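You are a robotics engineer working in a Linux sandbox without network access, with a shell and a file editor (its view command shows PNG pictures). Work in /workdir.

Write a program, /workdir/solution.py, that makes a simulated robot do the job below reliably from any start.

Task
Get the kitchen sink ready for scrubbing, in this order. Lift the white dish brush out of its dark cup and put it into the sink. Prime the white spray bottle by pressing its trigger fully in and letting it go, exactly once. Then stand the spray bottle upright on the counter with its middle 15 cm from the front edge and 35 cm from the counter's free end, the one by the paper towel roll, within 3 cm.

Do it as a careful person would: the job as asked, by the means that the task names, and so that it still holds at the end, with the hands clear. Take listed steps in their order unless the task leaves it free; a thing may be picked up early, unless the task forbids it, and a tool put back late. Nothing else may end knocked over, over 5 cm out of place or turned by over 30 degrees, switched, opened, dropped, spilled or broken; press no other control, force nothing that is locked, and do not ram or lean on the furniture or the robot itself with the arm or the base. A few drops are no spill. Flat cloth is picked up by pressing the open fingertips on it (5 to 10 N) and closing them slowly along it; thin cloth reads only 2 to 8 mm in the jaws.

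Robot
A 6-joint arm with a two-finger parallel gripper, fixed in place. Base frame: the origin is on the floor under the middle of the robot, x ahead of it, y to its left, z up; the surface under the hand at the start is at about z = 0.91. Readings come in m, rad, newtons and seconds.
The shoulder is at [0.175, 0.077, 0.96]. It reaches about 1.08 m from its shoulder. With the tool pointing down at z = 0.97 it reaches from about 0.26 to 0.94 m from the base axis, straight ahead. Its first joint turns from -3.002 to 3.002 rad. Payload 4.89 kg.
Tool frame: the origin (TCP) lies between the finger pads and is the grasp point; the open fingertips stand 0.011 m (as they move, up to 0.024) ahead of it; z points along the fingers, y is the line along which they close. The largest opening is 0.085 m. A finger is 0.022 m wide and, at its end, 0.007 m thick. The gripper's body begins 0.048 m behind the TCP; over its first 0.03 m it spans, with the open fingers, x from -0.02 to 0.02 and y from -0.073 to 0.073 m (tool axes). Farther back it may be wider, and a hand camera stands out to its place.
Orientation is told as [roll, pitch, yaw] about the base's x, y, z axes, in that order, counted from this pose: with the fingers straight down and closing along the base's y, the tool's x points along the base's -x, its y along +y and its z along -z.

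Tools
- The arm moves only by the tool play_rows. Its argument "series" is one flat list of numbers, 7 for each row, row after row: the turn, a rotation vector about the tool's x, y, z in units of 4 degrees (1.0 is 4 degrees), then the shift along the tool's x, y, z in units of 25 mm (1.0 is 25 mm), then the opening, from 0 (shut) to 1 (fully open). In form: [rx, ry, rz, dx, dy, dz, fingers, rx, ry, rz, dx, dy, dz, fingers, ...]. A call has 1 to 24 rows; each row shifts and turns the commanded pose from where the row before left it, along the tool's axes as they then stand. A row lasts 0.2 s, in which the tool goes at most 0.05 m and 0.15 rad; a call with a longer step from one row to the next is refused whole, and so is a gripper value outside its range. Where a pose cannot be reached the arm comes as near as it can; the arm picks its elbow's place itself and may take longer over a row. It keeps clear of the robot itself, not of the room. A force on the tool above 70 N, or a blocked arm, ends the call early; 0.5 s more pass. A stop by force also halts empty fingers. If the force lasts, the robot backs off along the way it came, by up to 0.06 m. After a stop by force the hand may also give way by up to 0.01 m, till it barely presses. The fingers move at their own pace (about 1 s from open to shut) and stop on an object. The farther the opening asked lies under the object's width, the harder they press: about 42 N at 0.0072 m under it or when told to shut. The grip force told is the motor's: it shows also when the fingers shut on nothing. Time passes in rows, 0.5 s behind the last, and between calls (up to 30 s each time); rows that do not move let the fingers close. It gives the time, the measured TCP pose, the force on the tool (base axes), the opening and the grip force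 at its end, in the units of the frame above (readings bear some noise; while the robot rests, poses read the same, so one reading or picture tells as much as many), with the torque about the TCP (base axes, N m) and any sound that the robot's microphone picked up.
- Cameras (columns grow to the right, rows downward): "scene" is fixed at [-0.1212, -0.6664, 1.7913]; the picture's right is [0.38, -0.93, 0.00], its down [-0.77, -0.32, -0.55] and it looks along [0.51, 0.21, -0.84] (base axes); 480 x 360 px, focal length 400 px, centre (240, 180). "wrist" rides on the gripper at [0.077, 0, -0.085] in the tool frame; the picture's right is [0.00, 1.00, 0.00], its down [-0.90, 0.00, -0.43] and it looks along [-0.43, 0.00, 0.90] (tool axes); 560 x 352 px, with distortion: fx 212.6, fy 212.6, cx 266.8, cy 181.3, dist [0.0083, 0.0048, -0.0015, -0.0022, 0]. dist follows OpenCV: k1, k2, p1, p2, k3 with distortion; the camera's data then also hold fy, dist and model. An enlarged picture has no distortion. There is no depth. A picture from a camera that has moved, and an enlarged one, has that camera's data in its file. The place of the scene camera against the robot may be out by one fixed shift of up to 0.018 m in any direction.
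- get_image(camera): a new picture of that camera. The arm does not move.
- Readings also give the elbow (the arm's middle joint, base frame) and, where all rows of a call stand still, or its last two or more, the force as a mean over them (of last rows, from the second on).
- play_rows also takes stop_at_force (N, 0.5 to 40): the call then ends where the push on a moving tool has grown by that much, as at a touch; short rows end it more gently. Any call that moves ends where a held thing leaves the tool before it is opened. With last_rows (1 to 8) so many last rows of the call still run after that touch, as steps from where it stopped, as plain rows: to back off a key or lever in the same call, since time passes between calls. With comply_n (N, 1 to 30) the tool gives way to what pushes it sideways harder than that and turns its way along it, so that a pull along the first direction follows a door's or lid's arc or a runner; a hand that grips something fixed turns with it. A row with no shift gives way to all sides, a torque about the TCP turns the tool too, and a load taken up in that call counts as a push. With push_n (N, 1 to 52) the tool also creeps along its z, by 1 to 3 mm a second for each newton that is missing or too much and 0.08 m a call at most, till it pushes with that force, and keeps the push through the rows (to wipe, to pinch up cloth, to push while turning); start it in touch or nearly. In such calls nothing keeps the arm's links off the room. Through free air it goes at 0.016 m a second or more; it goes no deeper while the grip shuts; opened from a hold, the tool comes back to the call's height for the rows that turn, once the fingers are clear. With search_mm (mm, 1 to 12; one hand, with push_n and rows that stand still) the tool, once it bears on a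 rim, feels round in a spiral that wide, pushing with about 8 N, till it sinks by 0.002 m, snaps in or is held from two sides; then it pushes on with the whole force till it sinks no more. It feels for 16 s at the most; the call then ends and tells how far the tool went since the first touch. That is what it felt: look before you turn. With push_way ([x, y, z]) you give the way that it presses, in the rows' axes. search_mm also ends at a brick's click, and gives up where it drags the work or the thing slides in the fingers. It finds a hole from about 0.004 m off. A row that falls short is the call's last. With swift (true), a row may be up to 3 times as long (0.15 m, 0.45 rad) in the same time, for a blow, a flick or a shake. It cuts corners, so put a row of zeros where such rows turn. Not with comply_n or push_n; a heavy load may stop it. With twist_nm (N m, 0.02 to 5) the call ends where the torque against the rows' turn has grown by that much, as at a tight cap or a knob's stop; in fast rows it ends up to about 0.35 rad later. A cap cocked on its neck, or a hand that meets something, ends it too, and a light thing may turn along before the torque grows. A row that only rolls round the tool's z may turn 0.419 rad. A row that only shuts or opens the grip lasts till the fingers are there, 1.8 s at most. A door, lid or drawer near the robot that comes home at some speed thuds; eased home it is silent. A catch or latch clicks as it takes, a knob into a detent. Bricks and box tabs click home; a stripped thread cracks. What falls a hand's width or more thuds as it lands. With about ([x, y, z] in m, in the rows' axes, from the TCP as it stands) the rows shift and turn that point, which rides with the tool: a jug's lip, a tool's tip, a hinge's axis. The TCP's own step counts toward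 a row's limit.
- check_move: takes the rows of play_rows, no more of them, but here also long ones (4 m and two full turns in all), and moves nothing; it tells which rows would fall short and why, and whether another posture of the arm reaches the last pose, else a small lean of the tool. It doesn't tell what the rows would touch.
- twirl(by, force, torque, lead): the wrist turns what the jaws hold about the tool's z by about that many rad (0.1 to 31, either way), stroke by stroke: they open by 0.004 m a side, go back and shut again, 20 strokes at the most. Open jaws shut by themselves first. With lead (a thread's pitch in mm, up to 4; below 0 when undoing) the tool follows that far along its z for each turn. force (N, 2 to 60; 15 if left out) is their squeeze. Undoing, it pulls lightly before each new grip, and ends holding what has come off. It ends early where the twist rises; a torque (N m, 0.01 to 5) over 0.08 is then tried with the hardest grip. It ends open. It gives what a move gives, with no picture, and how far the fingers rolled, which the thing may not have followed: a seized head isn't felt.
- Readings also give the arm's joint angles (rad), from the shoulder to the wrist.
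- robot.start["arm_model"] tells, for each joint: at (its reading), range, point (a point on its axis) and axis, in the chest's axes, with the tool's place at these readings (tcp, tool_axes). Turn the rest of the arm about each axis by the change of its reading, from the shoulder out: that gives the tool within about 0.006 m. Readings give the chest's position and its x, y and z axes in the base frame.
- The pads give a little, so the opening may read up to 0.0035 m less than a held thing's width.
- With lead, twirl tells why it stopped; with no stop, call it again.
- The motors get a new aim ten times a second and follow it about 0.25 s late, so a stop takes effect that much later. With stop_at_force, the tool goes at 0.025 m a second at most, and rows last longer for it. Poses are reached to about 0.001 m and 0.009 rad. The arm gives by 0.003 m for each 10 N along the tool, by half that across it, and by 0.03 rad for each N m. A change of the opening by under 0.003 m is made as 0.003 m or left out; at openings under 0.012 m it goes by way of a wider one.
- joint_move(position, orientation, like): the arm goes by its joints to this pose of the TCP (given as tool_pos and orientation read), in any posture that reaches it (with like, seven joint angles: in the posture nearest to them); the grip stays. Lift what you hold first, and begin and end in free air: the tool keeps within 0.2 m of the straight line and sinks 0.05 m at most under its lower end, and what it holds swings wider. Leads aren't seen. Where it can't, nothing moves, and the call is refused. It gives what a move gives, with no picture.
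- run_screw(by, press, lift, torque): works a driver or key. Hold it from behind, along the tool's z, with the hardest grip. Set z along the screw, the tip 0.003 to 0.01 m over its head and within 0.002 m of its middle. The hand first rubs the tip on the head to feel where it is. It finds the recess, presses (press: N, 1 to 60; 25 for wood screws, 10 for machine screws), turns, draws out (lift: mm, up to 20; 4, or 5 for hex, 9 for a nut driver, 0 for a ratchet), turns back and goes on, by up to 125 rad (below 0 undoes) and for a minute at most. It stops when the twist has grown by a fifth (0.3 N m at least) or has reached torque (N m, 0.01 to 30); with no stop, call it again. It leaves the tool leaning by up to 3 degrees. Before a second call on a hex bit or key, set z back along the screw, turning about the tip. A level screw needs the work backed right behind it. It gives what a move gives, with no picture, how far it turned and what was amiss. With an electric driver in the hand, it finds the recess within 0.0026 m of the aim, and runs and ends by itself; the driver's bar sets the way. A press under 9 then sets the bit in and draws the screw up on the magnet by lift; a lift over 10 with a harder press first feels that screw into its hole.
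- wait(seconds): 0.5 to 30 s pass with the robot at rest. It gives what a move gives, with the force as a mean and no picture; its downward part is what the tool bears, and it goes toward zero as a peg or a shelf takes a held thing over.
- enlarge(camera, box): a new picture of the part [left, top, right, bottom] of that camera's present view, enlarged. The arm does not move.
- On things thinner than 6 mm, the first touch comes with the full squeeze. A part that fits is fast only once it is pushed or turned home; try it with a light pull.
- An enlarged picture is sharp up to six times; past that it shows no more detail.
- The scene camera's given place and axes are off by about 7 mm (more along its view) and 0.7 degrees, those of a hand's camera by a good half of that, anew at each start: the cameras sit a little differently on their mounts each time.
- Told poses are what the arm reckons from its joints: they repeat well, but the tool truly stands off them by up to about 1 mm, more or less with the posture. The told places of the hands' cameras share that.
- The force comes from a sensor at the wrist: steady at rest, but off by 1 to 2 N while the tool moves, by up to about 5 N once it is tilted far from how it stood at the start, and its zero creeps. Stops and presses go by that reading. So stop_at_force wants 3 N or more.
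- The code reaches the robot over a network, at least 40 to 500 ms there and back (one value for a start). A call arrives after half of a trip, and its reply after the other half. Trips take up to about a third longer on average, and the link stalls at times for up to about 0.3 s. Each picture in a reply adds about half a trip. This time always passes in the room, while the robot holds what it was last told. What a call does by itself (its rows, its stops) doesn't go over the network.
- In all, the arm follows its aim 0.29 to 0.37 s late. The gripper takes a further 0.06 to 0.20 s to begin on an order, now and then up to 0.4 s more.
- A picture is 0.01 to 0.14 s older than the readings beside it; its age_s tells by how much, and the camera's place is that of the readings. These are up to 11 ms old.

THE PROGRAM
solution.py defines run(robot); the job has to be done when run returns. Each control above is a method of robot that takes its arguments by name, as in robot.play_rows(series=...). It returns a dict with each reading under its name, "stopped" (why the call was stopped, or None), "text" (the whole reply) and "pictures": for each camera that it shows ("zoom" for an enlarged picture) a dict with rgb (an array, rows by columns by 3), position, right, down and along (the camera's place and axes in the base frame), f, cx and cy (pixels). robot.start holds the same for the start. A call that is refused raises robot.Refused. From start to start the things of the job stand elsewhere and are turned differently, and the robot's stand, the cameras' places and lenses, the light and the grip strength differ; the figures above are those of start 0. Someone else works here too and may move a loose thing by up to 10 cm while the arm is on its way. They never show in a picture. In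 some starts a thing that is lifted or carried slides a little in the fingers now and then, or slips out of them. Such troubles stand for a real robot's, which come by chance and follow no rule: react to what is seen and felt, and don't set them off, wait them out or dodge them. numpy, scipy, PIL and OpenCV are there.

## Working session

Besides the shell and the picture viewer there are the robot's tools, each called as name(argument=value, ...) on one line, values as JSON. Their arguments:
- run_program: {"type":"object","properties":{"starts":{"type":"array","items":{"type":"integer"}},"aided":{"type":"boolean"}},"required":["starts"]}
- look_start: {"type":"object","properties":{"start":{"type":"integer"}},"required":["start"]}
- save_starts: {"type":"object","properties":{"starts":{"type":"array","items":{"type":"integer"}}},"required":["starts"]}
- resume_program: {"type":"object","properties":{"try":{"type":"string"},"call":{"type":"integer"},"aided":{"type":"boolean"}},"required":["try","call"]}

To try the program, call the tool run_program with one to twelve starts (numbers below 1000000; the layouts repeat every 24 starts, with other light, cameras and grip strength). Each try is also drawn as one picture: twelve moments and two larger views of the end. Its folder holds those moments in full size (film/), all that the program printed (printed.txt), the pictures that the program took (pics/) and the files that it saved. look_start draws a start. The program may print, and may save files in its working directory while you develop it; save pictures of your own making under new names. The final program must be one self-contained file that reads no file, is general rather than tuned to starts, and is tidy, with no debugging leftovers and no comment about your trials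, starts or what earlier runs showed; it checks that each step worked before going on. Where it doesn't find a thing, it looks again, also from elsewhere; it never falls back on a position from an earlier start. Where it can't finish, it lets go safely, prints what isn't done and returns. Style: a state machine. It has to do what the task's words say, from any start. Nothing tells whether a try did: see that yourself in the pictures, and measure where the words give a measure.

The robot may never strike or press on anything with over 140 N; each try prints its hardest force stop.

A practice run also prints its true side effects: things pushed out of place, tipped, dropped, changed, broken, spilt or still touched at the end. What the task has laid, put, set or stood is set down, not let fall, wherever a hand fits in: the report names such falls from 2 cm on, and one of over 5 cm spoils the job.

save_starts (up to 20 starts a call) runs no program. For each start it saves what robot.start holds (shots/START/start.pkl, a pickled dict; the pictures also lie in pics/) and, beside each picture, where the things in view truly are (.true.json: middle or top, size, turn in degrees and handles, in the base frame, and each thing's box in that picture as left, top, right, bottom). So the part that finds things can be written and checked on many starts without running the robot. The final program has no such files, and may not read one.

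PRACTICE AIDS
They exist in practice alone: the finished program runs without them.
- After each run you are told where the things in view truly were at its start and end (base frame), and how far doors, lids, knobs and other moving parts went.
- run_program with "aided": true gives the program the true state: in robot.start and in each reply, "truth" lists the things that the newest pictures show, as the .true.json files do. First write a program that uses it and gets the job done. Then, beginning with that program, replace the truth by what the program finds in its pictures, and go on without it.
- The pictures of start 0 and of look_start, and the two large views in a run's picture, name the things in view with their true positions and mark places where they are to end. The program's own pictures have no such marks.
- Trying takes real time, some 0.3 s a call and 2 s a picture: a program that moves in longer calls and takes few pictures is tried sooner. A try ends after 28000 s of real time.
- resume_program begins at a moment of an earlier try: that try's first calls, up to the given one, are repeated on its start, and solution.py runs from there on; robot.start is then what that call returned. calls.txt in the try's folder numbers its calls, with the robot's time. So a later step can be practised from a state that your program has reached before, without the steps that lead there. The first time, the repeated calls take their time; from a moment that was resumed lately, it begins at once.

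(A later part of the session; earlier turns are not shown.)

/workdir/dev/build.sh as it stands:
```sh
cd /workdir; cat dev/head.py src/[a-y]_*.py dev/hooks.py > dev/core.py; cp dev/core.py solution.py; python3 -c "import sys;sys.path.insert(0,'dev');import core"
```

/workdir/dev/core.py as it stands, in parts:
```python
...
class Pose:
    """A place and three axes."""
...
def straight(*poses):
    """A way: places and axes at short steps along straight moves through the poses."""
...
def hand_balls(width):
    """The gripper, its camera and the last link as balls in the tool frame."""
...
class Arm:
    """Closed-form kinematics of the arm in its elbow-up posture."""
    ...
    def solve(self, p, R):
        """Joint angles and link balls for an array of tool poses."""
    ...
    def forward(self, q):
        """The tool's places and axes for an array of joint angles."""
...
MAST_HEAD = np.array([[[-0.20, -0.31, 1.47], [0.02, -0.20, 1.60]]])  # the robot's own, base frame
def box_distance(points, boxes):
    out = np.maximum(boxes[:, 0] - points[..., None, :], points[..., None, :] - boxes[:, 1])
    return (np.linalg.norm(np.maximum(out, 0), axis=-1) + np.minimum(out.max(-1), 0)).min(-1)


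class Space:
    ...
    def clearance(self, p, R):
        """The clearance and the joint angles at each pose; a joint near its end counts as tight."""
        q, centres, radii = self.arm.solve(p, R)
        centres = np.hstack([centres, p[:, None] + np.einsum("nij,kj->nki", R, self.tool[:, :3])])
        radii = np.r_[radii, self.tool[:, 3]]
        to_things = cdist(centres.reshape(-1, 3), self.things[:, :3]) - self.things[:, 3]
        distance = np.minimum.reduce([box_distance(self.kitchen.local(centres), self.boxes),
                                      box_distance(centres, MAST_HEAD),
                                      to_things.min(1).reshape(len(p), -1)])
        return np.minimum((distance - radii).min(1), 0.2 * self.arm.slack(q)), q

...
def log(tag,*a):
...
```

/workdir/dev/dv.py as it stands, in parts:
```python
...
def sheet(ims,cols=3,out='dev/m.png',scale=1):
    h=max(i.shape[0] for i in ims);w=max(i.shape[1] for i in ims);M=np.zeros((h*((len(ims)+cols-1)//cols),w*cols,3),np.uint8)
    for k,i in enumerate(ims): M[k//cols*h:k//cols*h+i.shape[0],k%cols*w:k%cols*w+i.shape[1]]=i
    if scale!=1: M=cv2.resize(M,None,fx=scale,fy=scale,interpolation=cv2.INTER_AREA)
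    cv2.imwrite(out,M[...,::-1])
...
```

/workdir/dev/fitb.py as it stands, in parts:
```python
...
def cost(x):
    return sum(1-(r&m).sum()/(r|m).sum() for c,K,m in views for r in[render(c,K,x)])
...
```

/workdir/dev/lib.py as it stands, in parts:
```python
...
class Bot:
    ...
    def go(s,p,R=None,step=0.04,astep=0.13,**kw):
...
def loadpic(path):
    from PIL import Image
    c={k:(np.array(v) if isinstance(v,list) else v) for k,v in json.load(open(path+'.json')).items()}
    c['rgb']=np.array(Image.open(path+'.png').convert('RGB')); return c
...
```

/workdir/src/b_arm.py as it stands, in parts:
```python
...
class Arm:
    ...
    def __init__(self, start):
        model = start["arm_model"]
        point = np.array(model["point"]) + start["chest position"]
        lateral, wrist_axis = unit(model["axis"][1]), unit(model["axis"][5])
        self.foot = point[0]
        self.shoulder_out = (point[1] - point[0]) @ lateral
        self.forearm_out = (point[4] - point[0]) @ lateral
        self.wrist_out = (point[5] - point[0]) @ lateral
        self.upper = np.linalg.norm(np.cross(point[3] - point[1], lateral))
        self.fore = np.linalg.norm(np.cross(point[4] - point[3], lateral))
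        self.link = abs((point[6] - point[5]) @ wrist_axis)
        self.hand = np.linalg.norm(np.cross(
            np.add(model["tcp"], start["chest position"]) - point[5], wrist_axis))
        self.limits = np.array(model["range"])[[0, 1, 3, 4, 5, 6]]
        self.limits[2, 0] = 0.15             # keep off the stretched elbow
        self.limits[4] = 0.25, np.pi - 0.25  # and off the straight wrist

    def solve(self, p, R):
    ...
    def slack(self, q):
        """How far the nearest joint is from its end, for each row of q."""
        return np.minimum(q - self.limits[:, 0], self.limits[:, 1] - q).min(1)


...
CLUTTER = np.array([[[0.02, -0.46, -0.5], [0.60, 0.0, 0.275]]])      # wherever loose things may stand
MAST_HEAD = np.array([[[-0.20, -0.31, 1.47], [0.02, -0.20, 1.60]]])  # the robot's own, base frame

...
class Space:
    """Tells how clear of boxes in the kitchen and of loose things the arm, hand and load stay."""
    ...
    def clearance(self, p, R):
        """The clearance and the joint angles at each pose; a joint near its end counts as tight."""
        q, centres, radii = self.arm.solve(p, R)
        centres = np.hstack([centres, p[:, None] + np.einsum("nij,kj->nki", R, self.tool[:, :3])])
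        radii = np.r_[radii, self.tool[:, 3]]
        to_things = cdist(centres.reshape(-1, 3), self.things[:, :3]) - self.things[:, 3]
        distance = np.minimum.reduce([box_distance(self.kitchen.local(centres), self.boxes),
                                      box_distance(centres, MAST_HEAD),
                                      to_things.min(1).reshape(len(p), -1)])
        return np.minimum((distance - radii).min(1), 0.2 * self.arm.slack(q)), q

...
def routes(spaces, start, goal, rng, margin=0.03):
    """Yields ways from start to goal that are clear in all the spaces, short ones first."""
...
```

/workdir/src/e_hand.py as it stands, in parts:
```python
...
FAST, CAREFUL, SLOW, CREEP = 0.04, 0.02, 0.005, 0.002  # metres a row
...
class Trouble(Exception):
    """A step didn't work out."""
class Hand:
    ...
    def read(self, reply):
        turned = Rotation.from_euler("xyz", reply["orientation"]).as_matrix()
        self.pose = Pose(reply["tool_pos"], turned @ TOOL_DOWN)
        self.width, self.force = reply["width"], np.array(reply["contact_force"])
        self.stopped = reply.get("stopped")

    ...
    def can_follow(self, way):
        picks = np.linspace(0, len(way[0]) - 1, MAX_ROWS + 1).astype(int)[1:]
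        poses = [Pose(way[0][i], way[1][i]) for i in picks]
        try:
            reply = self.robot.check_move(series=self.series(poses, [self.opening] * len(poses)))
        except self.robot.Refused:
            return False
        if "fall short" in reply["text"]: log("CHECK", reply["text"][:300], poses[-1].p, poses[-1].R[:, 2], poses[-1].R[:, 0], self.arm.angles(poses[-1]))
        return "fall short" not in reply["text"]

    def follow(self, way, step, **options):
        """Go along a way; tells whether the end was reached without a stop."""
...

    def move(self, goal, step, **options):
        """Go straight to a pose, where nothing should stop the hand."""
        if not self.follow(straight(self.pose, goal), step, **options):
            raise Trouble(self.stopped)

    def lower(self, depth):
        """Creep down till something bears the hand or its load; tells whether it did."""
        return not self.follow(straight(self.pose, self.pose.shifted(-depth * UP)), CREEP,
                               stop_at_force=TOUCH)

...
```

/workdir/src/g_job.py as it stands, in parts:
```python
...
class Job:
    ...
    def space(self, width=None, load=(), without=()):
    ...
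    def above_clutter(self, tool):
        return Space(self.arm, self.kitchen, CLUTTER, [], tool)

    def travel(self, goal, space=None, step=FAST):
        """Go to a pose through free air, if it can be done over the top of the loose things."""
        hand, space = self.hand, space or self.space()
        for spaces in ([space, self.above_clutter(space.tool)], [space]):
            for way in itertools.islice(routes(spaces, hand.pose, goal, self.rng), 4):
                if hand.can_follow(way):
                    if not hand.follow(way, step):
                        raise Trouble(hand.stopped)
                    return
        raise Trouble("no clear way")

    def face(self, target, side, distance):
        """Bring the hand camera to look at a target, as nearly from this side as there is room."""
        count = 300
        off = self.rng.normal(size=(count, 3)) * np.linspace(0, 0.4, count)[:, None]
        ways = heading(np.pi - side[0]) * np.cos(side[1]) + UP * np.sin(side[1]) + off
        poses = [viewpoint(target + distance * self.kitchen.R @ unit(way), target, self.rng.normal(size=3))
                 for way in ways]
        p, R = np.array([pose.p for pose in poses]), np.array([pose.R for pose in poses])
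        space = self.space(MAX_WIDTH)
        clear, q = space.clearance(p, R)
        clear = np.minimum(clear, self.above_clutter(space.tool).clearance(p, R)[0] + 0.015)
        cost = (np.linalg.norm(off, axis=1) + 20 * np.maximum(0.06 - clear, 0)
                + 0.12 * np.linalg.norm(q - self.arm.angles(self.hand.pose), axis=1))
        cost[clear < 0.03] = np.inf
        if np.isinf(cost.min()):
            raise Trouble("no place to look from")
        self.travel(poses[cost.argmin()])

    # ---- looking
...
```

run_program(starts=[0], aided=true)

```text
start 0: the program ran to its end; ended at 71 s after 450 calls; force stops 0; side effects: none; picture: runs/013_start0/film.png
truly, at the start (base frame, m): dish brush middle [0.429, -0.577, 1.044], turned -146.0 degrees; kitchen sink middle [0.166, -0.795, 0.826], turned -45.0 degrees; spray bottle trigger middle [0.456, -0.385, 1.135], turned to -0.0 degrees (shut 0.0, open 20.0); spray bottle middle [0.482, -0.36, 1.045], turned 45.0 degrees; kitchen counter top [0.431, -0.346, 0.91], turned -45.0 degrees; paper towel roll middle [0.665, -0.422, 1.058], turned -45.0 degrees; oregano jar middle [0.673, -0.548, 1.25], turned -166.0 degrees; turmeric jar middle [0.626, -0.595, 1.25], turned -156.0 degrees; cumin jar middle [0.719, -0.502, 1.25], turned -133.0 degrees; cinnamon jar middle [0.579, -0.642, 1.25], turned -145.0 degrees; paprika jar middle [0.766, -0.455, 1.25], turned -97.0 degrees; dish soap bottle middle [0.579, -0.537, 1.035], turned -75.0 degrees; thyme jar middle [0.533, -0.688, 1.25], turned -103.0 degrees; paper towel stand middle [0.662, -0.421, 1.075], turned 155.0 degrees; chili jar middle [0.486, -0.735, 1.25], turned -148.0 degrees; brush cup middle [0.469, -0.6, 0.96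], turned -45.0 degrees
truly, at the end (base frame, m): dish brush middle [0.429, -0.577, 1.044], turned -146.0 degrees; kitchen sink middle [0.166, -0.795, 0.826], turned -45.0 degrees; spray bottle trigger middle [0.456, -0.385, 1.135], turned to -0.0 degrees (shut 0.0, open 20.0); spray bottle middle [0.482, -0.36, 1.045], turned 45.0 degrees; kitchen counter top [0.431, -0.346, 0.91], turned -45.0 degrees; paper towel roll middle [0.665, -0.422, 1.058], turned -45.0 degrees; oregano jar middle [0.673, -0.548, 1.25], turned -166.0 degrees; turmeric jar middle [0.626, -0.595, 1.25], turned -156.0 degrees; cumin jar middle [0.719, -0.502, 1.25], turned -133.0 degrees; cinnamon jar middle [0.579, -0.642, 1.25], turned -145.0 degrees; paprika jar middle [0.766, -0.455, 1.25], turned -97.0 degrees; dish soap bottle middle [0.579, -0.537, 1.035], turned -75.0 degrees; thyme jar middle [0.533, -0.688, 1.25], turned -103.0 degrees; paper towel stand middle [0.662, -0.421, 1.075], turned 155.0 degrees; chili jar middle [0.486, -0.735, 1.25], turned -148.0 degrees; brush cup middle [0.469, -0.6, 0.96], turned -45.0 degrees
truly, parts that move: spray bottle trigger turns from 0 (shut) to 20 (open) degrees: -0 at the start, -0 to -0 on the way, -0 at the end
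```

```bash
cd /workdir && cat > dev/t4.py <<'E'
from dv import *
import re,collections
D=pickle.load(open('runs/013_start0/oracle.pkl','rb'))
st=pickle.load(open('shots/0/start.pkl','rb'));arm=Arm(st)
C=collections.Counter();free=[];hit=[];kinds=[]
for Q,t in D:
    m=re.search(r'\(row (\d+): ([^;]*);',t)
    if not m: C[t[:40]]+=1; free+= list(Q) if 'every' in t else []; continue
    C[m.group(2)]+=1;i=int(m.group(1))-1
    free+=list(Q[:i])
    hit.append(Q[i]);kinds.append(m.group(2))
print(C)
free=np.array(free);hit=np.array(hit);kinds=np.array(kinds)
pickle.dump((free,hit,kinds),open('dev/oracle2.pkl','wb'))
def balls(Q):
    p,R=arm.forward(Q);_,c,r=arm.solve(p,R);hb=hand_balls(0.085)
    return np.hstack([c,p[:,None]+np.einsum('nij,kj->nki',R,hb[:,:3])]),np.r_[r,hb[:,3]]
cf,r=balls(free)
# free-space map: distance from grid points to nearest swept ball
from scipy.spatial import cKDTree
g=np.stack(np.meshgrid(np.arange(-0.4,0.45,0.01),np.arange(-0.55,0.3,0.01),np.arange(0.8,1.75,0.01),indexing='ij'),-1)
d=np.full(g.shape[:3],9.)
for k in range(len(r)): d=np.minimum(d,cKDTree(cf[:,k]).query(g,distance_upper_bound=0.15)[0]-r[k])
ch,r=balls(hit[np.char.find(kinds,'body')>=0])
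ims=[]
for iz in range(5,95,6):
    im=np.repeat((np.clip(d[:,:,iz]/0.05,-1,1)*100+100).astype(np.uint8)[...,None],3,2);im[d[:,:,iz]<0]=(0,80,0)
    im=cv2.resize(im,None,fx=4,fy=4,interpolation=0);cv2.putText(im,'z=%.2f'%(0.8+iz*0.01),(5,15),0,0.5,(255,255,0))
    cv2.drawMarker(im,(55*4,40*4),(255,0,0));ims.append(im)
sheet(ims,5)
for Q in(free,hit[np.char.find(kinds,'body')>=0]):
    c,r=balls(Q);dd=(box_distance(c,MAST_HEAD)-r).min(1);print(np.round(np.percentile(dd,[0,1,5,25,50,75,90,100]),3))
E
python3 dev/t4.py
```

```text
Counter({'every row is in reach': 302, "the arm would meet the robot's body": 148})
[-0.067 -0.019  0.035  0.101  0.132  0.166  0.204  0.439]
[-0.08  -0.078 -0.066 -0.016  0.063  0.131  0.196  0.374]
```

View /workdir/dev/m.png

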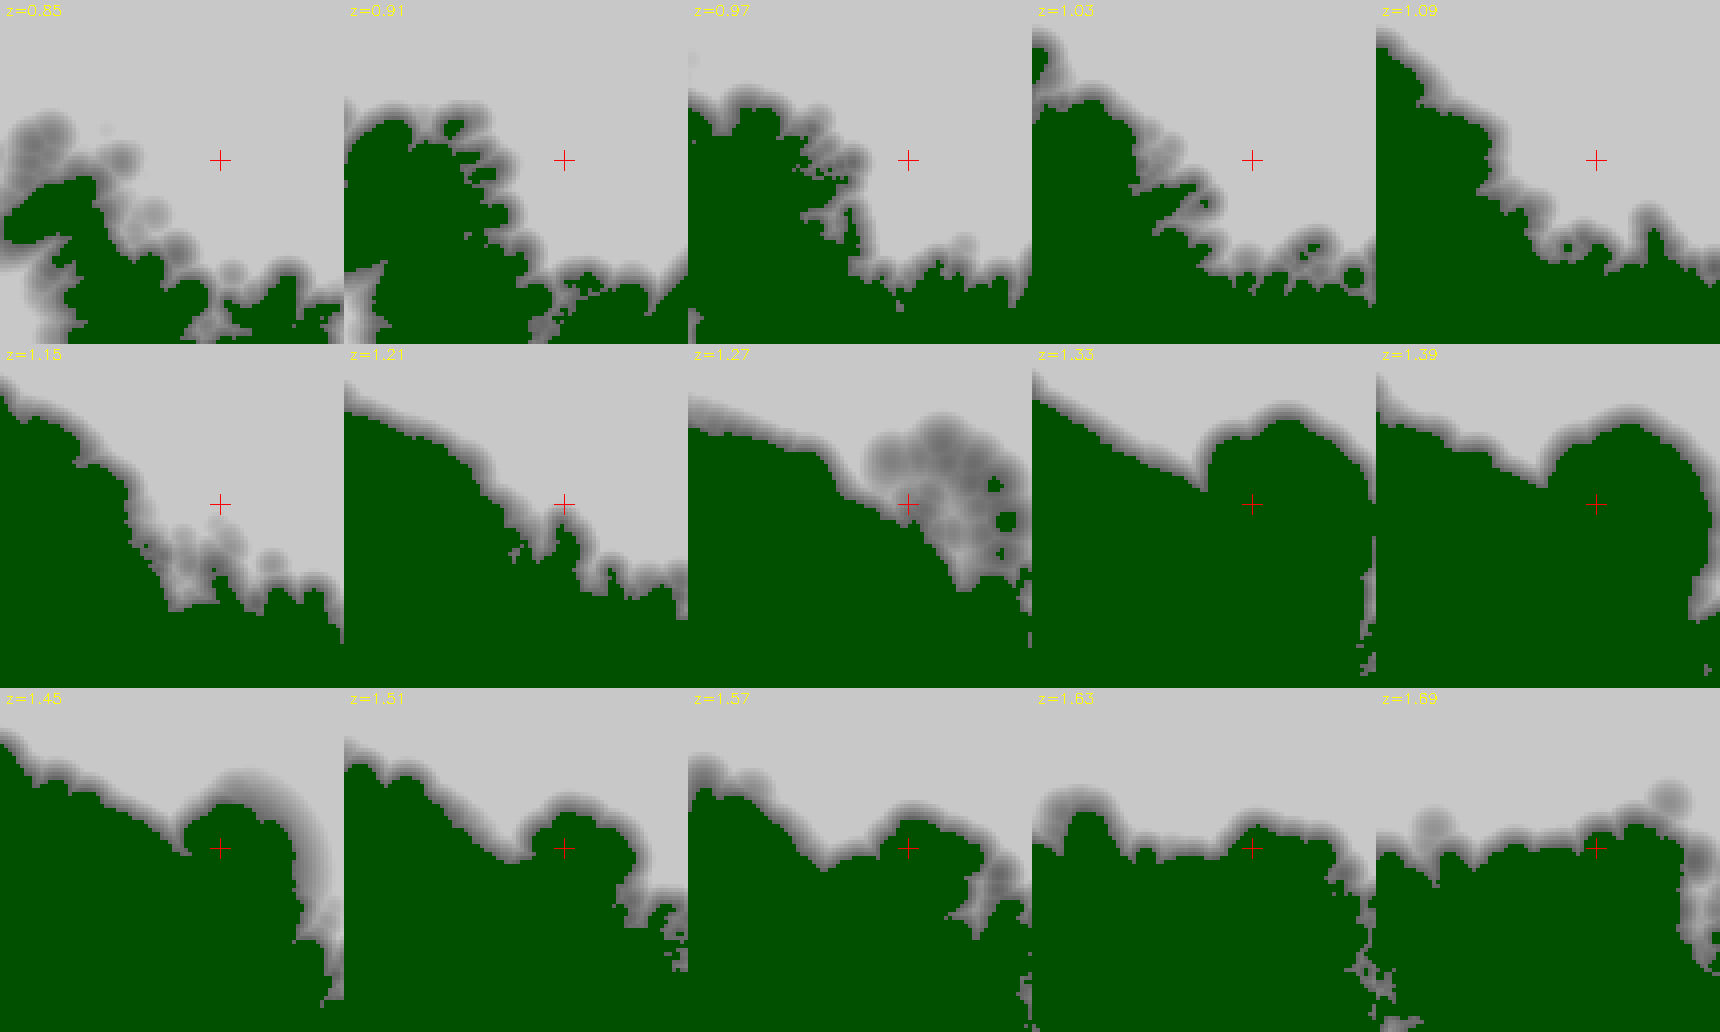

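```bash
cd /workdir && cat > dev/t5.py <<'E'
from dv import *
free,hit,kinds=pickle.load(open('dev/oracle2.pkl','rb'))
ims=[]
lo=np.array([-2.6,-0.6,0.2,-0.7,0.3,-2.6]);hi=np.array([0.5,1,2.4,2.7,2.8,2.6])
for a,b in((0,1),(0,2),(1,2),(2,3),(3,4),(4,5)):
    im=np.full((500,550,3),255,np.uint8)
    for Q,c,r in((free,(0,180,0),1),(hit,(255,0,0),3)):
        for q in Q:
            u=(q-lo)/(hi-lo);cv2.circle(im,(int(u[a]*550),int(500-u[b]*500)),r,c,-1)
    cv2.putText(im,f'q{a+1} [{lo[a]},{hi[a]}] vs q{b+1} [{lo[b]},{hi[b]}]',(5,15),0,0.5,(0,0,0));cv2.rectangle(im,(0,0),(549,499),(0,0,0));ims.append(im)
sheet(ims,3)
E
python3 dev/t5.py
```

```text
(no output)
```

View /workdir/dev/m.png

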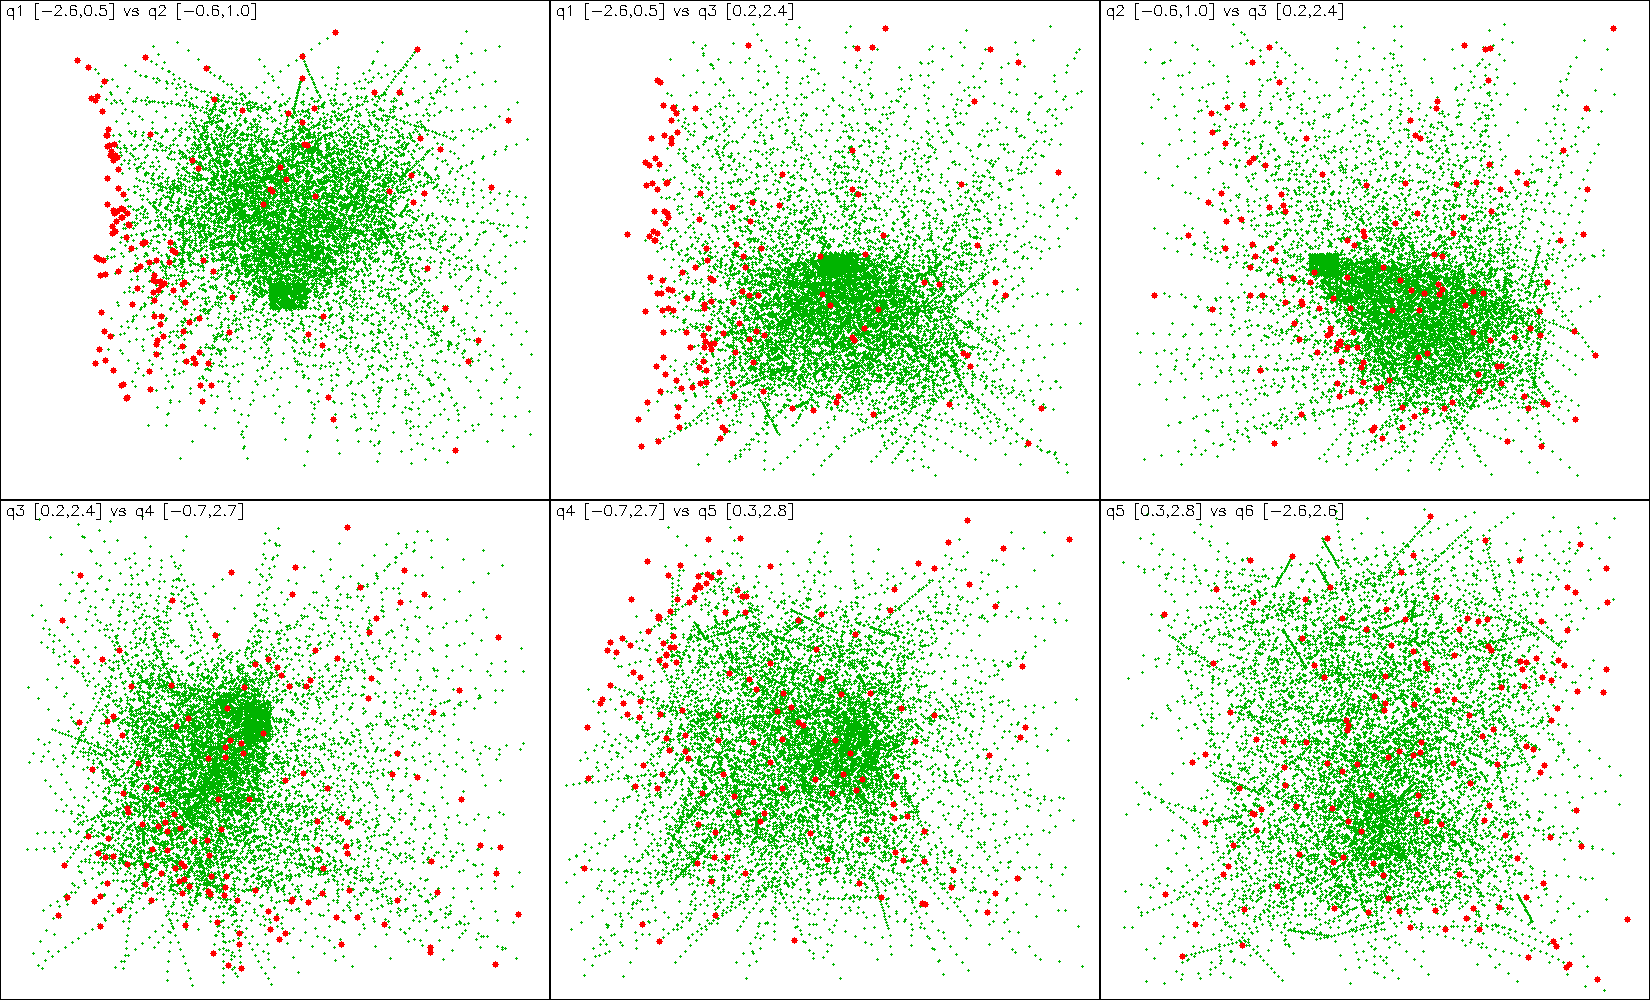

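```bash
cd /workdir && cat > dev/t6.py <<'E'
from dv import *
free,hit,kinds=pickle.load(open('dev/oracle2.pkl','rb'))
st=pickle.load(open('shots/0/start.pkl','rb'));arm=Arm(st)
def balls(Q):
    p,R=arm.forward(Q);_,c,r=arm.solve(p,R);hb=hand_balls(0.085)
    return np.hstack([c,p[:,None]+np.einsum('nij,kj->nki',R,hb[:,:3])]),np.r_[r,hb[:,3]]
fold=lambda Q:Q[:,3]-0.15-0.8*np.maximum(Q[:,4]-2.05,0)
H=hit[(hit[:,0]>-1.9)]
np.set_printoptions(linewidth=150,suppress=True)
print('wristfold',np.round(H[(H[:,0]>-1.3)][np.argsort(H[(H[:,0]>-1.3)][:,4])],2))
print('q1 hits',np.round(np.sort(hit[:,0])[:70],2), 'free q1 min',np.round(np.sort(free[:,0])[:20],2))
H=H[(H[:,0]<-1.2)&(fold(H)>0)];F=free[(free[:,0]<-1.1)]
ch,r=balls(H);cf,_=balls(F)
def f(x,v=False):
    B=np.array([[x[:3],x[3:6]]]);dh=(box_distance(ch,B)-r).min(1);df=(box_distance(cf,B)-r).min(1)
    if v: print(np.round(np.sort(dh),3),np.round(np.sort(df)[:40],3))
    return np.minimum(np.maximum(dh+0.003,0),0.05).sum()+0.5*np.maximum(-df,0).sum()
rng=np.random.default_rng(0);best=None
for k in range(6):
    o=optimize.minimize(f,np.array([-0.2,-0.3,1.45,0.02,-0.2,1.6])+rng.normal(size=6)*0.04,method='Nelder-Mead',options=dict(maxfev=600));print(np.round(o.x,3),o.fun)
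    if best is None or o.fun<best.fun: best=o
f(best.x,True)
E
python3 dev/t6.py
```

```text
wristfold [[-0.12  0.52  2.18 -0.46  1.41 -1.12]
 [-0.71  0.89  2.27 -0.12  1.47 -0.15]
 [-0.87  0.54  2.19  0.16  1.51  1.26]
 [-0.82  0.37  1.28 -0.22  1.73  0.48]
 [-1.02  0.46  1.05 -0.39  1.78 -0.74]
 [-0.86 -0.07  1.54 -0.14  1.79  0.85]
 [-0.9   0.82  1.56 -0.33  1.87 -1.86]
 [-1.29  0.05  1.63 -0.14  1.91  0.53]
 [-0.89  0.75  1.74 -0.19  1.94 -1.29]
 [-0.03 -0.44  1.1   0.01  1.97  1.37]
 [-0.4   0.39  1.15 -0.03  2.   -1.65]
 [-0.19  0.14  1.32 -0.29  2.04  0.14]
 [-0.83  0.65  0.96  0.07  2.06  1.08]
 [ 0.17  0.4   0.6  -0.2   2.07 -0.58]
 [-1.24  0.65  0.6   0.    2.08  1.03]
 [-0.09  0.01  1.16 -0.32  2.09  0.21]
 [-0.49  0.7   1.16 -0.25  2.11 -0.15]
 [-1.06  0.39  1.1   0.06  2.12 -1.63]
 [-0.78 -0.01  0.58 -0.03  2.21  1.97]
 [-0.72 -0.34  1.37 -0.03  2.22  0.84]
 [-0.27  0.35  0.84  0.16  2.29  0.95]
 [-0.99  0.42  0.63  0.09  2.3   1.33]
 [-0.88  0.54  0.9   0.19  2.31  0.76]
 [-0.35  0.7   0.62  0.27  2.38  0.93]
 [-1.12  0.35  0.59  0.3   2.41  0.88]
 [-0.23  0.56  0.79  0.22  2.42 -2.26]
 [-0.21  0.38  1.95  0.03  2.42  1.69]
 [-0.97  0.64  0.66  0.28  2.43  1.25]
 [ 0.04 -0.16  2.12  0.35  2.44 -2.23]
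 [-0.9   0.61  0.92  0.1   2.47  0.6 ]
 [-1.08  0.4   1.27 -0.1   2.49 -1.  ]
 [ 0.27  0.62  1.64  2.1   2.56 -2.39]
 [-0.78 -0.11  2.19  1.76  2.59  0.6 ]
 [-0.28  0.44  1.59  2.51  2.6   0.83]
 [-0.75 -0.27  1.04  0.28  2.6   1.89]
 [-0.25  0.84  0.84  0.48  2.61  1.54]
 [ 0.09 -0.09  0.45  1.88  2.7  -1.76]]
q1 hits [-2.16 -2.1  -2.08 -2.06 -2.06 -2.06 -2.05 -2.04 -2.04 -2.03 -2.03 -2.02 -2.02 -2.01 -2.01 -2.01 -2.   -2.   -2.   -1.99 -1.99 -1.99 -1.99 -1.98
 -1.98 -1.98 -1.97 -1.97 -1.97 -1.96 -1.96 -1.96 -1.96 -1.95 -1.95 -1.95 -1.95 -1.94 -1.94 -1.93 -1.93 -1.93 -1.92 -1.92 -1.91 -1.91 -1.91 -1.91
 -1.9  -1.89 -1.89 -1.88 -1.88 -1.88 -1.87 -1.86 -1.85 -1.83 -1.82 -1.81 -1.8  -1.78 -1.78 -1.76 -1.76 -1.75 -1.75 -1.73 -1.73 -1.73] free q1 min [-2.06 -2.05 -2.03 -2.   -1.99 -1.99 -1.99 -1.99 -1.98 -1.97 -1.97 -1.97 -1.97 -1.97 -1.97 -1.96 -1.96 -1.96 -1.96 -1.95]
[-0.211 -0.247  1.533  0.024 -0.232  1.637] 0.3989522333256905
[-0.216 -0.238  1.525  0.054 -0.295  4.427] 0.34872380873684855
[-0.632 -0.265  1.547  0.027 -0.254  1.796] 0.4118226166448052
[-0.163 -0.237  1.525  0.06  -0.295  1.635] 0.3442154254843467
[-0.213 -0.236  1.524  0.051 -0.292  7.358] 0.3474867107017726
[-0.123 -0.204  1.51   0.057 -0.255  1.61 ] 0.36059302814262384
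[-0.017 -0.014 -0.013 -0.013 -0.011 -0.01  -0.01  -0.01  -0.01  -0.008 -0.008 -0.008 -0.007 -0.007 -0.007 -0.007 -0.007 -0.006 -0.005 -0.005 -0.005
 -0.004 -0.003 -0.003 -0.003 -0.003 -0.003 -0.002 -0.002 -0.001  0.     0.001  0.001  0.001  0.002  0.002  0.003  0.008  0.008  0.01   0.013  0.017
  0.105  0.136  0.153] [-0.014 -0.011 -0.01  -0.01  -0.01  -0.01  -0.009 -0.009 -0.008 -0.007 -0.007 -0.007 -0.006 -0.006 -0.006 -0.005 -0.005 -0.005 -0.005 -0.005 -0.004
 -0.004 -0.004 -0.003 -0.002 -0.002 -0.002 -0.002 -0.001 -0.    -0.    -0.    -0.    -0.    -0.     0.     0.     0.     0.001  0.001]
```

```bash
cd /workdir && python3 - <<'E'
p='src/b_arm.py';s=open(p).read()
s=s.replace('''        self.limits[2, 0] = 0.15             # keep off the stretched elbow
        self.limits[4] = 0.25, np.pi - 0.25  # and off the straight wrist
''','''        self.limits[0, 0] = -2.02    # keep off the robot's mast,
        self.limits[2] = 0.15, 2.35  # the stretched and the folded elbow
        self.limits[4] = 0.25, 2.8   # and the straight wrist
''')
s=s.replace('''        """How far the nearest joint is from its end, for each row of q."""
        return np.minimum(q - self.limits[:, 0], self.limits[:, 1] - q).min(1)''','''        """How far the joints are from an end, or from folding the hand onto the forearm."""
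        ends = np.minimum(q - self.limits[:, 0], self.limits[:, 1] - q).min(1)
        return np.minimum(ends, q[:, 3] - 0.8 * q[:, 4] + 1.65)''')
s=s.replace("np.array([[[-0.20, -0.31, 1.47], [0.02, -0.20, 1.60]]])","np.array([[[-0.20, -0.275, 1.52], [0.06, -0.255, 1.65]]])")
s=s.replace("box_distance(centres, MAST_HEAD),","box_distance(centres, MAST_HEAD) + 0.03,  # the robot guards this itself")
open(p,'w').write(s)
p='src/g_job.py';s=open(p).read()
s=s.replace('''        if np.isinf(cost.min()):
            raise Trouble("no place to look from")
        self.travel(poses[cost.argmin()])
''','''        for best in np.argsort(cost)[:4]:
            way = self.way_to(poses[best], space) if np.isfinite(cost[best]) else None
            if way is not None:
                return self.hand.go(way, FAST)
        raise Trouble("no place to look from")
''')
old=s[s.index('    def travel('):s.index('    def face(')]
s=s.replace(old,'''    def way_to(self, goal, space):
        """A way through free air, over the top of the loose things if there is one, or None."""
        for spaces in ([space, self.above_clutter(space.tool)], [space]):
            for way in itertools.islice(routes(spaces, self.hand.pose, goal, self.rng), 3):
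                if self.hand.can_follow(way):
                    return way
        return None

    def travel(self, goal, space=None, step=FAST):
        way = self.way_to(goal, space or self.space())
        if way is None:
            raise Trouble("no clear way")
        self.hand.go(way, step)

''')
open(p,'w').write(s)
p='src/e_hand.py';s=open(p).read()
old=s[s.index('    def move('):s.index('    def lower(')]
s=s.replace(old,'''    def go(self, way, step, **options):
        """Go along a way on which nothing should stop the hand."""
        if not self.follow(way, step, **options):
            raise Trouble(self.stopped)

    def move(self, goal, step, **options):
        self.go(straight(self.pose, goal), step, **options)

''')
s=s.replace('reply["text"][:300], poses[-1].p, poses[-1].R[:, 2], poses[-1].R[:, 0], self','reply["text"][:90], self')
open(p,'w').write(s)
E
sh dev/build.sh; cat >> dev/t6.py <<'E'
E
python3 - <<'E'
import sys;sys.path.insert(0,'/workdir/dev')
from dv import *
free,hit,kinds=pickle.load(open('dev/oracle2.pkl','rb'))
st=pickle.load(open('shots/0/start.pkl','rb'));arm=Arm(st)
sp=Space(arm,Pose([9,9,9],np.eye(3)),CLUTTER,[],hand_balls(0.085))
for Q in(free,hit): print(np.round(np.percentile(sp.clearance(*arm.forward(Q))[0],[0,1,5,25,50,75,90,95,100]),3))
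E
```

```text
[-0.22  -0.006  0.031  0.091  0.129  0.158  0.18   0.192  0.219]
[-0.088 -0.073 -0.043 -0.013 -0.002  0.01   0.019  0.026  0.048]
```

run_program(starts=[0], aided=true)

```text
start 0: the program ran to its end; ended at 13 s after 12 calls; force stops 0; side effects: none; picture: runs/014_start0/film.png
truly, at the start (base frame, m): dish brush middle [0.429, -0.577, 1.044], turned -146.0 degrees; kitchen sink middle [0.166, -0.795, 0.826], turned -45.0 degrees; spray bottle trigger middle [0.456, -0.385, 1.135], turned to -0.0 degrees (shut 0.0, open 20.0); spray bottle middle [0.482, -0.36, 1.045], turned 45.0 degrees; kitchen counter top [0.431, -0.346, 0.91], turned -45.0 degrees; paper towel roll middle [0.665, -0.422, 1.058], turned -45.0 degrees; oregano jar middle [0.673, -0.548, 1.25], turned -166.0 degrees; turmeric jar middle [0.626, -0.595, 1.25], turned -156.0 degrees; cumin jar middle [0.719, -0.502, 1.25], turned -133.0 degrees; cinnamon jar middle [0.579, -0.642, 1.25], turned -145.0 degrees; paprika jar middle [0.766, -0.455, 1.25], turned -97.0 degrees; dish soap bottle middle [0.579, -0.537, 1.035], turned -75.0 degrees; thyme jar middle [0.533, -0.688, 1.25], turned -103.0 degrees; paper towel stand middle [0.662, -0.421, 1.075], turned 155.0 degrees; chili jar middle [0.486, -0.735, 1.25], turned -148.0 degrees; brush cup middle [0.469, -0.6, 0.96], turned -45.0 degrees
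truly, at the end (base frame, m): dish brush middle [0.429, -0.577, 1.044], turned -146.0 degrees; kitchen sink middle [0.166, -0.795, 0.826], turned -45.0 degrees; spray bottle trigger middle [0.456, -0.385, 1.135], turned to -0.0 degrees (shut 0.0, open 20.0); spray bottle middle [0.482, -0.36, 1.045], turned 45.0 degrees; kitchen counter top [0.431, -0.346, 0.91], turned -45.0 degrees; ginger jar middle [0.439, -0.782, 1.25], turned -168.0 degrees; chili jar middle [0.486, -0.735, 1.25], turned -148.0 degrees; nutmeg jar middle [0.393, -0.828, 1.25], turned -134.0 degrees; thyme jar middle [0.533, -0.688, 1.25], turned -103.0 degrees; basil jar lid middle [0.346, -0.875, 1.291], turned -166.0 degrees; basil jar middle [0.346, -0.875, 1.249], turned -166.0 degrees; cinnamon jar middle [0.579, -0.642, 1.25], turned -145.0 degrees; turmeric jar middle [0.626, -0.595, 1.25], turned -156.0 degrees; faucet spout middle [0.25, -0.876, 1.049], turned to 0.0 degrees (shut -35.0, open 35.0); brush cup middle [0.469, -0.6, 0.96], turned -45.0 degrees; oregano jar middle [0.673, -0.548, 1.25], turned -166.0 degrees
truly, parts that move: spray bottle trigger turns from 0 (shut) to 20 (open) degrees: -0 at the start, -0 to -0 on the way, -0 at the end; faucet spout turns from -35 (shut) to 35 (open) degrees: 0 at the start, 0 to 0 on the way, 0 at the end
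STATE SURVEY cpu 0
edges {'front': 0.74, 'end': 0.14, 'rim': 1.35}
edges {'front': 0.74, 'end': 0.14, 'rim': 1.35}
STATE FIND_BRUSH cpu 2
brush p=[0.285, -0.398, 0.226] x=[-0.8, 0.29, -0.53] z=[0.6, 0.4, -0.69] 0.7121 0.5191
STATE TAKE_BRUSH cpu 3
TAKE_BRUSH: no room to take the brush
```

```bash
cd /workdir && cat dev/mont.py; ls runs/014_start0 runs/014_start0/pics; python3 dev/mont.py dev/m.png 2 1.3 0 runs/014_start0/ov01.jpg runs/014_start0/ov02.jpg runs/014_start0/pics/003_wrist.png runs/014_start0/pics/006_wrist.png
```

```text
import sys,glob
from PIL import Image,ImageDraw
def mont(files,out,cols=3,scale=1.0,rot=0):
    ims=[Image.open(f).convert('RGB').rotate(rot,expand=True) for f in files]
    w=max(i.size[0] for i in ims);h=max(i.size[1] for i in ims)
    M=Image.new('RGB',(w*cols,h*((len(ims)+cols-1)//cols)))
    for k,(i,f) in enumerate(zip(ims,files)):
        ImageDraw.Draw(i).text((3,3),'/'.join(f.split('/')[-3::2]),fill=(0,255,0))
        M.paste(i,(k%cols*w,k//cols*h))
    if scale!=1: M=M.resize((int(M.size[0]*scale),int(M.size[1]*scale)),Image.LANCZOS)
    M.save(out)
if __name__=='__main__':
    mont(sys.argv[5:],sys.argv[1],int(sys.argv[2]),float(sys.argv[3]),int(sys.argv[4]))
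runs/014_start0:
calls.txt
film
film.png
ov01.jpg
ov02.jpg
pics
printed.txt
solution.py

runs/014_start0/pics:
000_scene.json
000_scene.png
000_wrist.json
000_wrist.png
003_wrist.json
003_wrist.png
007_wrist.json
007_wrist.png
010_zoom.json
010_zoom.png
014_zoom.json
014_zoom.pngTraceback (most recent call last):
  File "/workdir/dev/mont.py", line 13, in <module>
    mont(sys.argv[5:],sys.argv[1],int(sys.argv[2]),float(sys.argv[3]),int(sys.argv[4]))
    ~~~~^^^^^^^^^^^^^^^^^^^^^^^^^^^^^^^^^^^^^^^^^^^^^^^^^^^^^^^^^^^^^^^^^^^^^^^^^^^^^^^
  File "/workdir/dev/mont.py", line 4, in mont
    ims=[Image.open(f).convert('RGB').rotate(rot,expand=True) for f in files]
         ~~~~~~~~~~^^^
    fp = builtins.open(filename, "rb")
FileNotFoundError: [Errno 2] No such file or directory: 'runs/014_start0/pics/006_wrist.png'
```

View /workdir/dev/m.png

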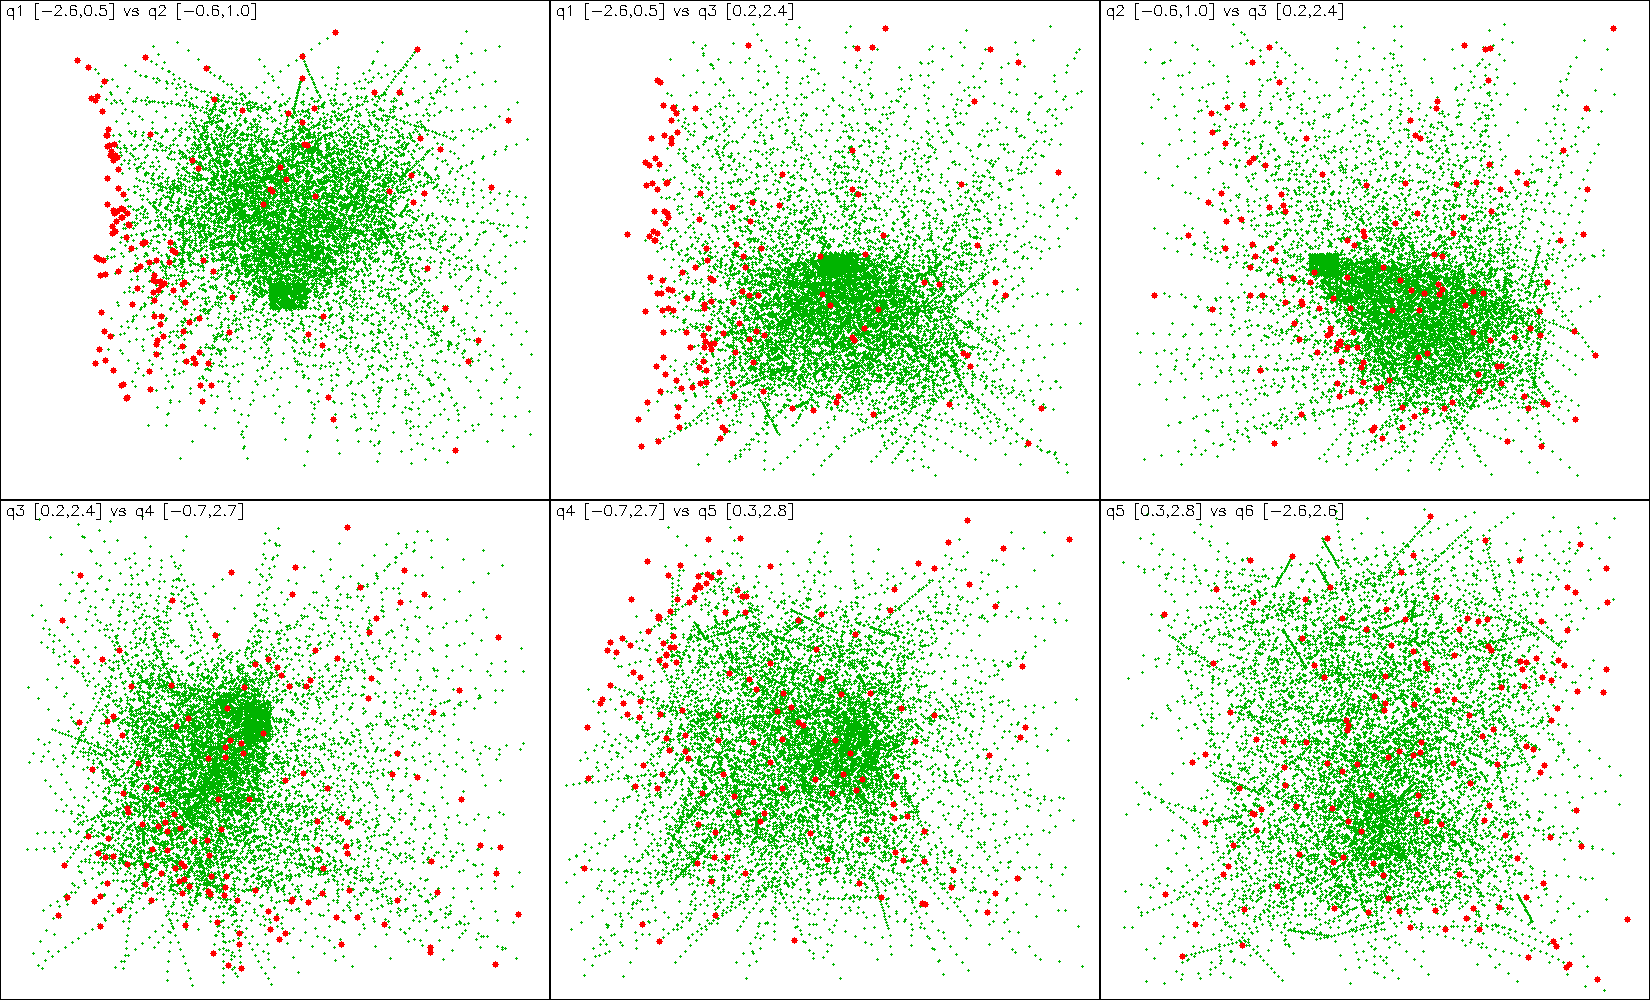

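```bash
cd /workdir && python3 dev/mont.py dev/m.png 2 1.1 0 runs/014_start0/ov0*.jpg runs/014_start0/pics/00[37]_wrist.png
```

```text
(no output)
```

View /workdir/dev/m.png

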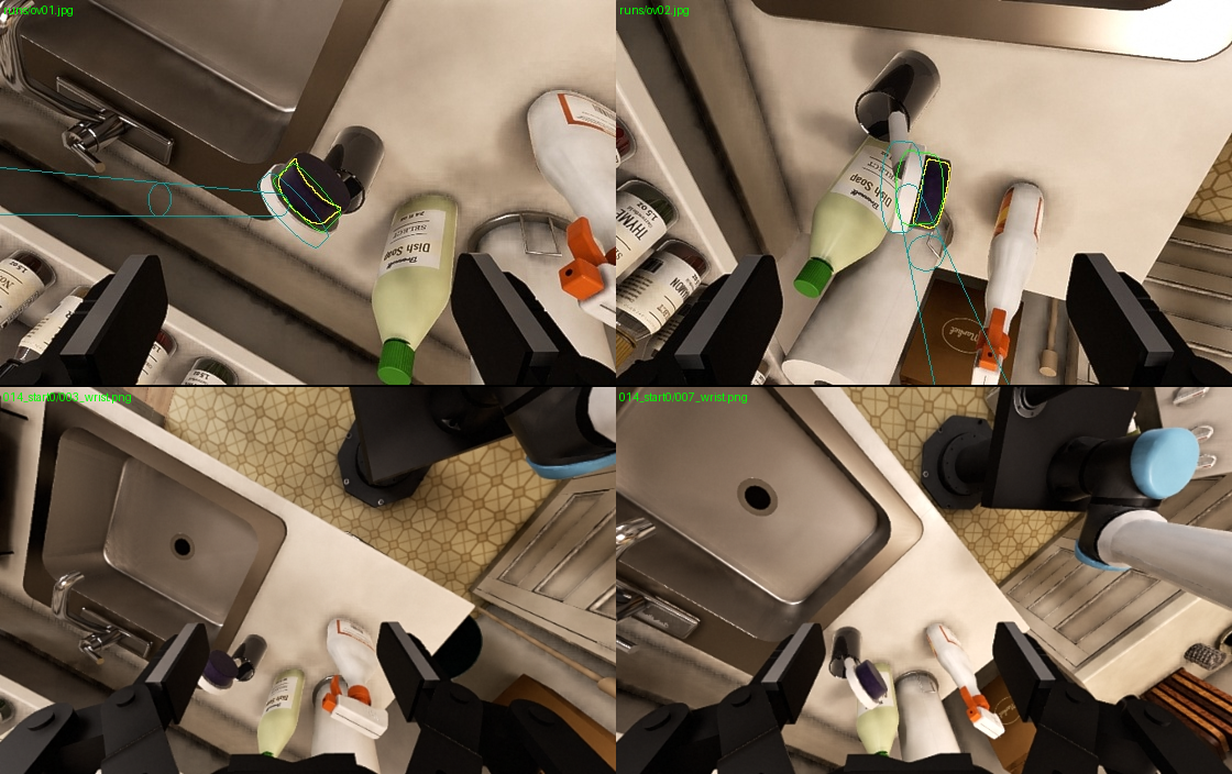

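```bash
cd /workdir && cat > dev/t7.py <<'E'
from dv import *
ims=[]
files=['runs/014_start0/pics/010_zoom','runs/014_start0/pics/014_zoom','runs/014_start0/pics/003_wrist','runs/004_start0/pics/020_zoom','runs/005_start9/pics/003_wrist','shots/2/pics/000_scene','shots/12/pics/000_scene','shots/22/pics/000_wrist','shots/18/pics/000_scene','shots/6/pics/000_wrist']
for f in files:
    c=lib.loadpic(f);rgb=cv2.GaussianBlur(c['rgb'].astype(np.float32),(0,0),1.2)+4
    tint=np.log(rgb[...,::2]/rgb[...,1:2]);g=rgb[...,1]
    w=np.median(tint[(g>np.percentile(g,70))&(rgb.max(2)<250)],axis=0);t=tint-w
    print(f,np.round(w,2))
    # magenta-ness: green below both red and blue
    m=(t[...,1]>0.14)&(t[...,0]+t[...,1]>0.2)&(t[...,0]-t[...,1]<0.25)&(t[...,0]>-0.1)&(rgb[...,2]>16)
    old=(tint[...,0]>0.1)&(tint[...,1]>0.08)&(tint[...,1]>tint[...,0]-0.35)&(rgb[...,2]>16)
    im=c['rgb']//2;im[m]=(255,255,0);im[m&old]=(0,255,0);im[old&~m]=(255,0,0);ims.append(im)
    if '010' in f: print(np.round(t[160:172:4,290:300:4],2).tolist(),c['rgb'][160:172:4,290:300:4].tolist())
sheet(ims,4,scale=0.75)
E
python3 dev/t7.py
```

```text
runs/014_start0/pics/010_zoom [ 0.1  -0.13]
[[[0.17000000178813934, 0.18000000715255737], [0.1599999964237213, 0.18000000715255737], [0.1599999964237213, 0.17000000178813934]], [[0.15000000596046448, 0.1599999964237213], [0.1599999964237213, 0.17000000178813934], [0.1599999964237213, 0.1599999964237213]], [[0.1599999964237213, 0.18000000715255737], [0.17000000178813934, 0.18000000715255737], [0.1599999964237213, 0.1599999964237213]]] [[[38, 29, 30], [40, 30, 31], [39, 29, 30]], [[38, 29, 30], [38, 28, 29], [39, 29, 30]], [[36, 26, 28], [39, 28, 31], [37, 27, 28]]]
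runs/014_start0/pics/014_zoom [ 0.09 -0.11]
runs/014_start0/pics/003_wrist [ 0.12 -0.15]
runs/004_start0/pics/020_zoom [ 0.1  -0.13]
runs/005_start9/pics/003_wrist [ 0.11 -0.17]
shots/2/pics/000_scene [ 0.04 -0.1 ]
shots/12/pics/000_scene [ 0.1 -0.1]
shots/22/pics/000_wrist [ 0.08 -0.1 ]
shots/18/pics/000_scene [ 0.08 -0.1 ]
shots/6/pics/000_wrist [ 0.05 -0.08]
```

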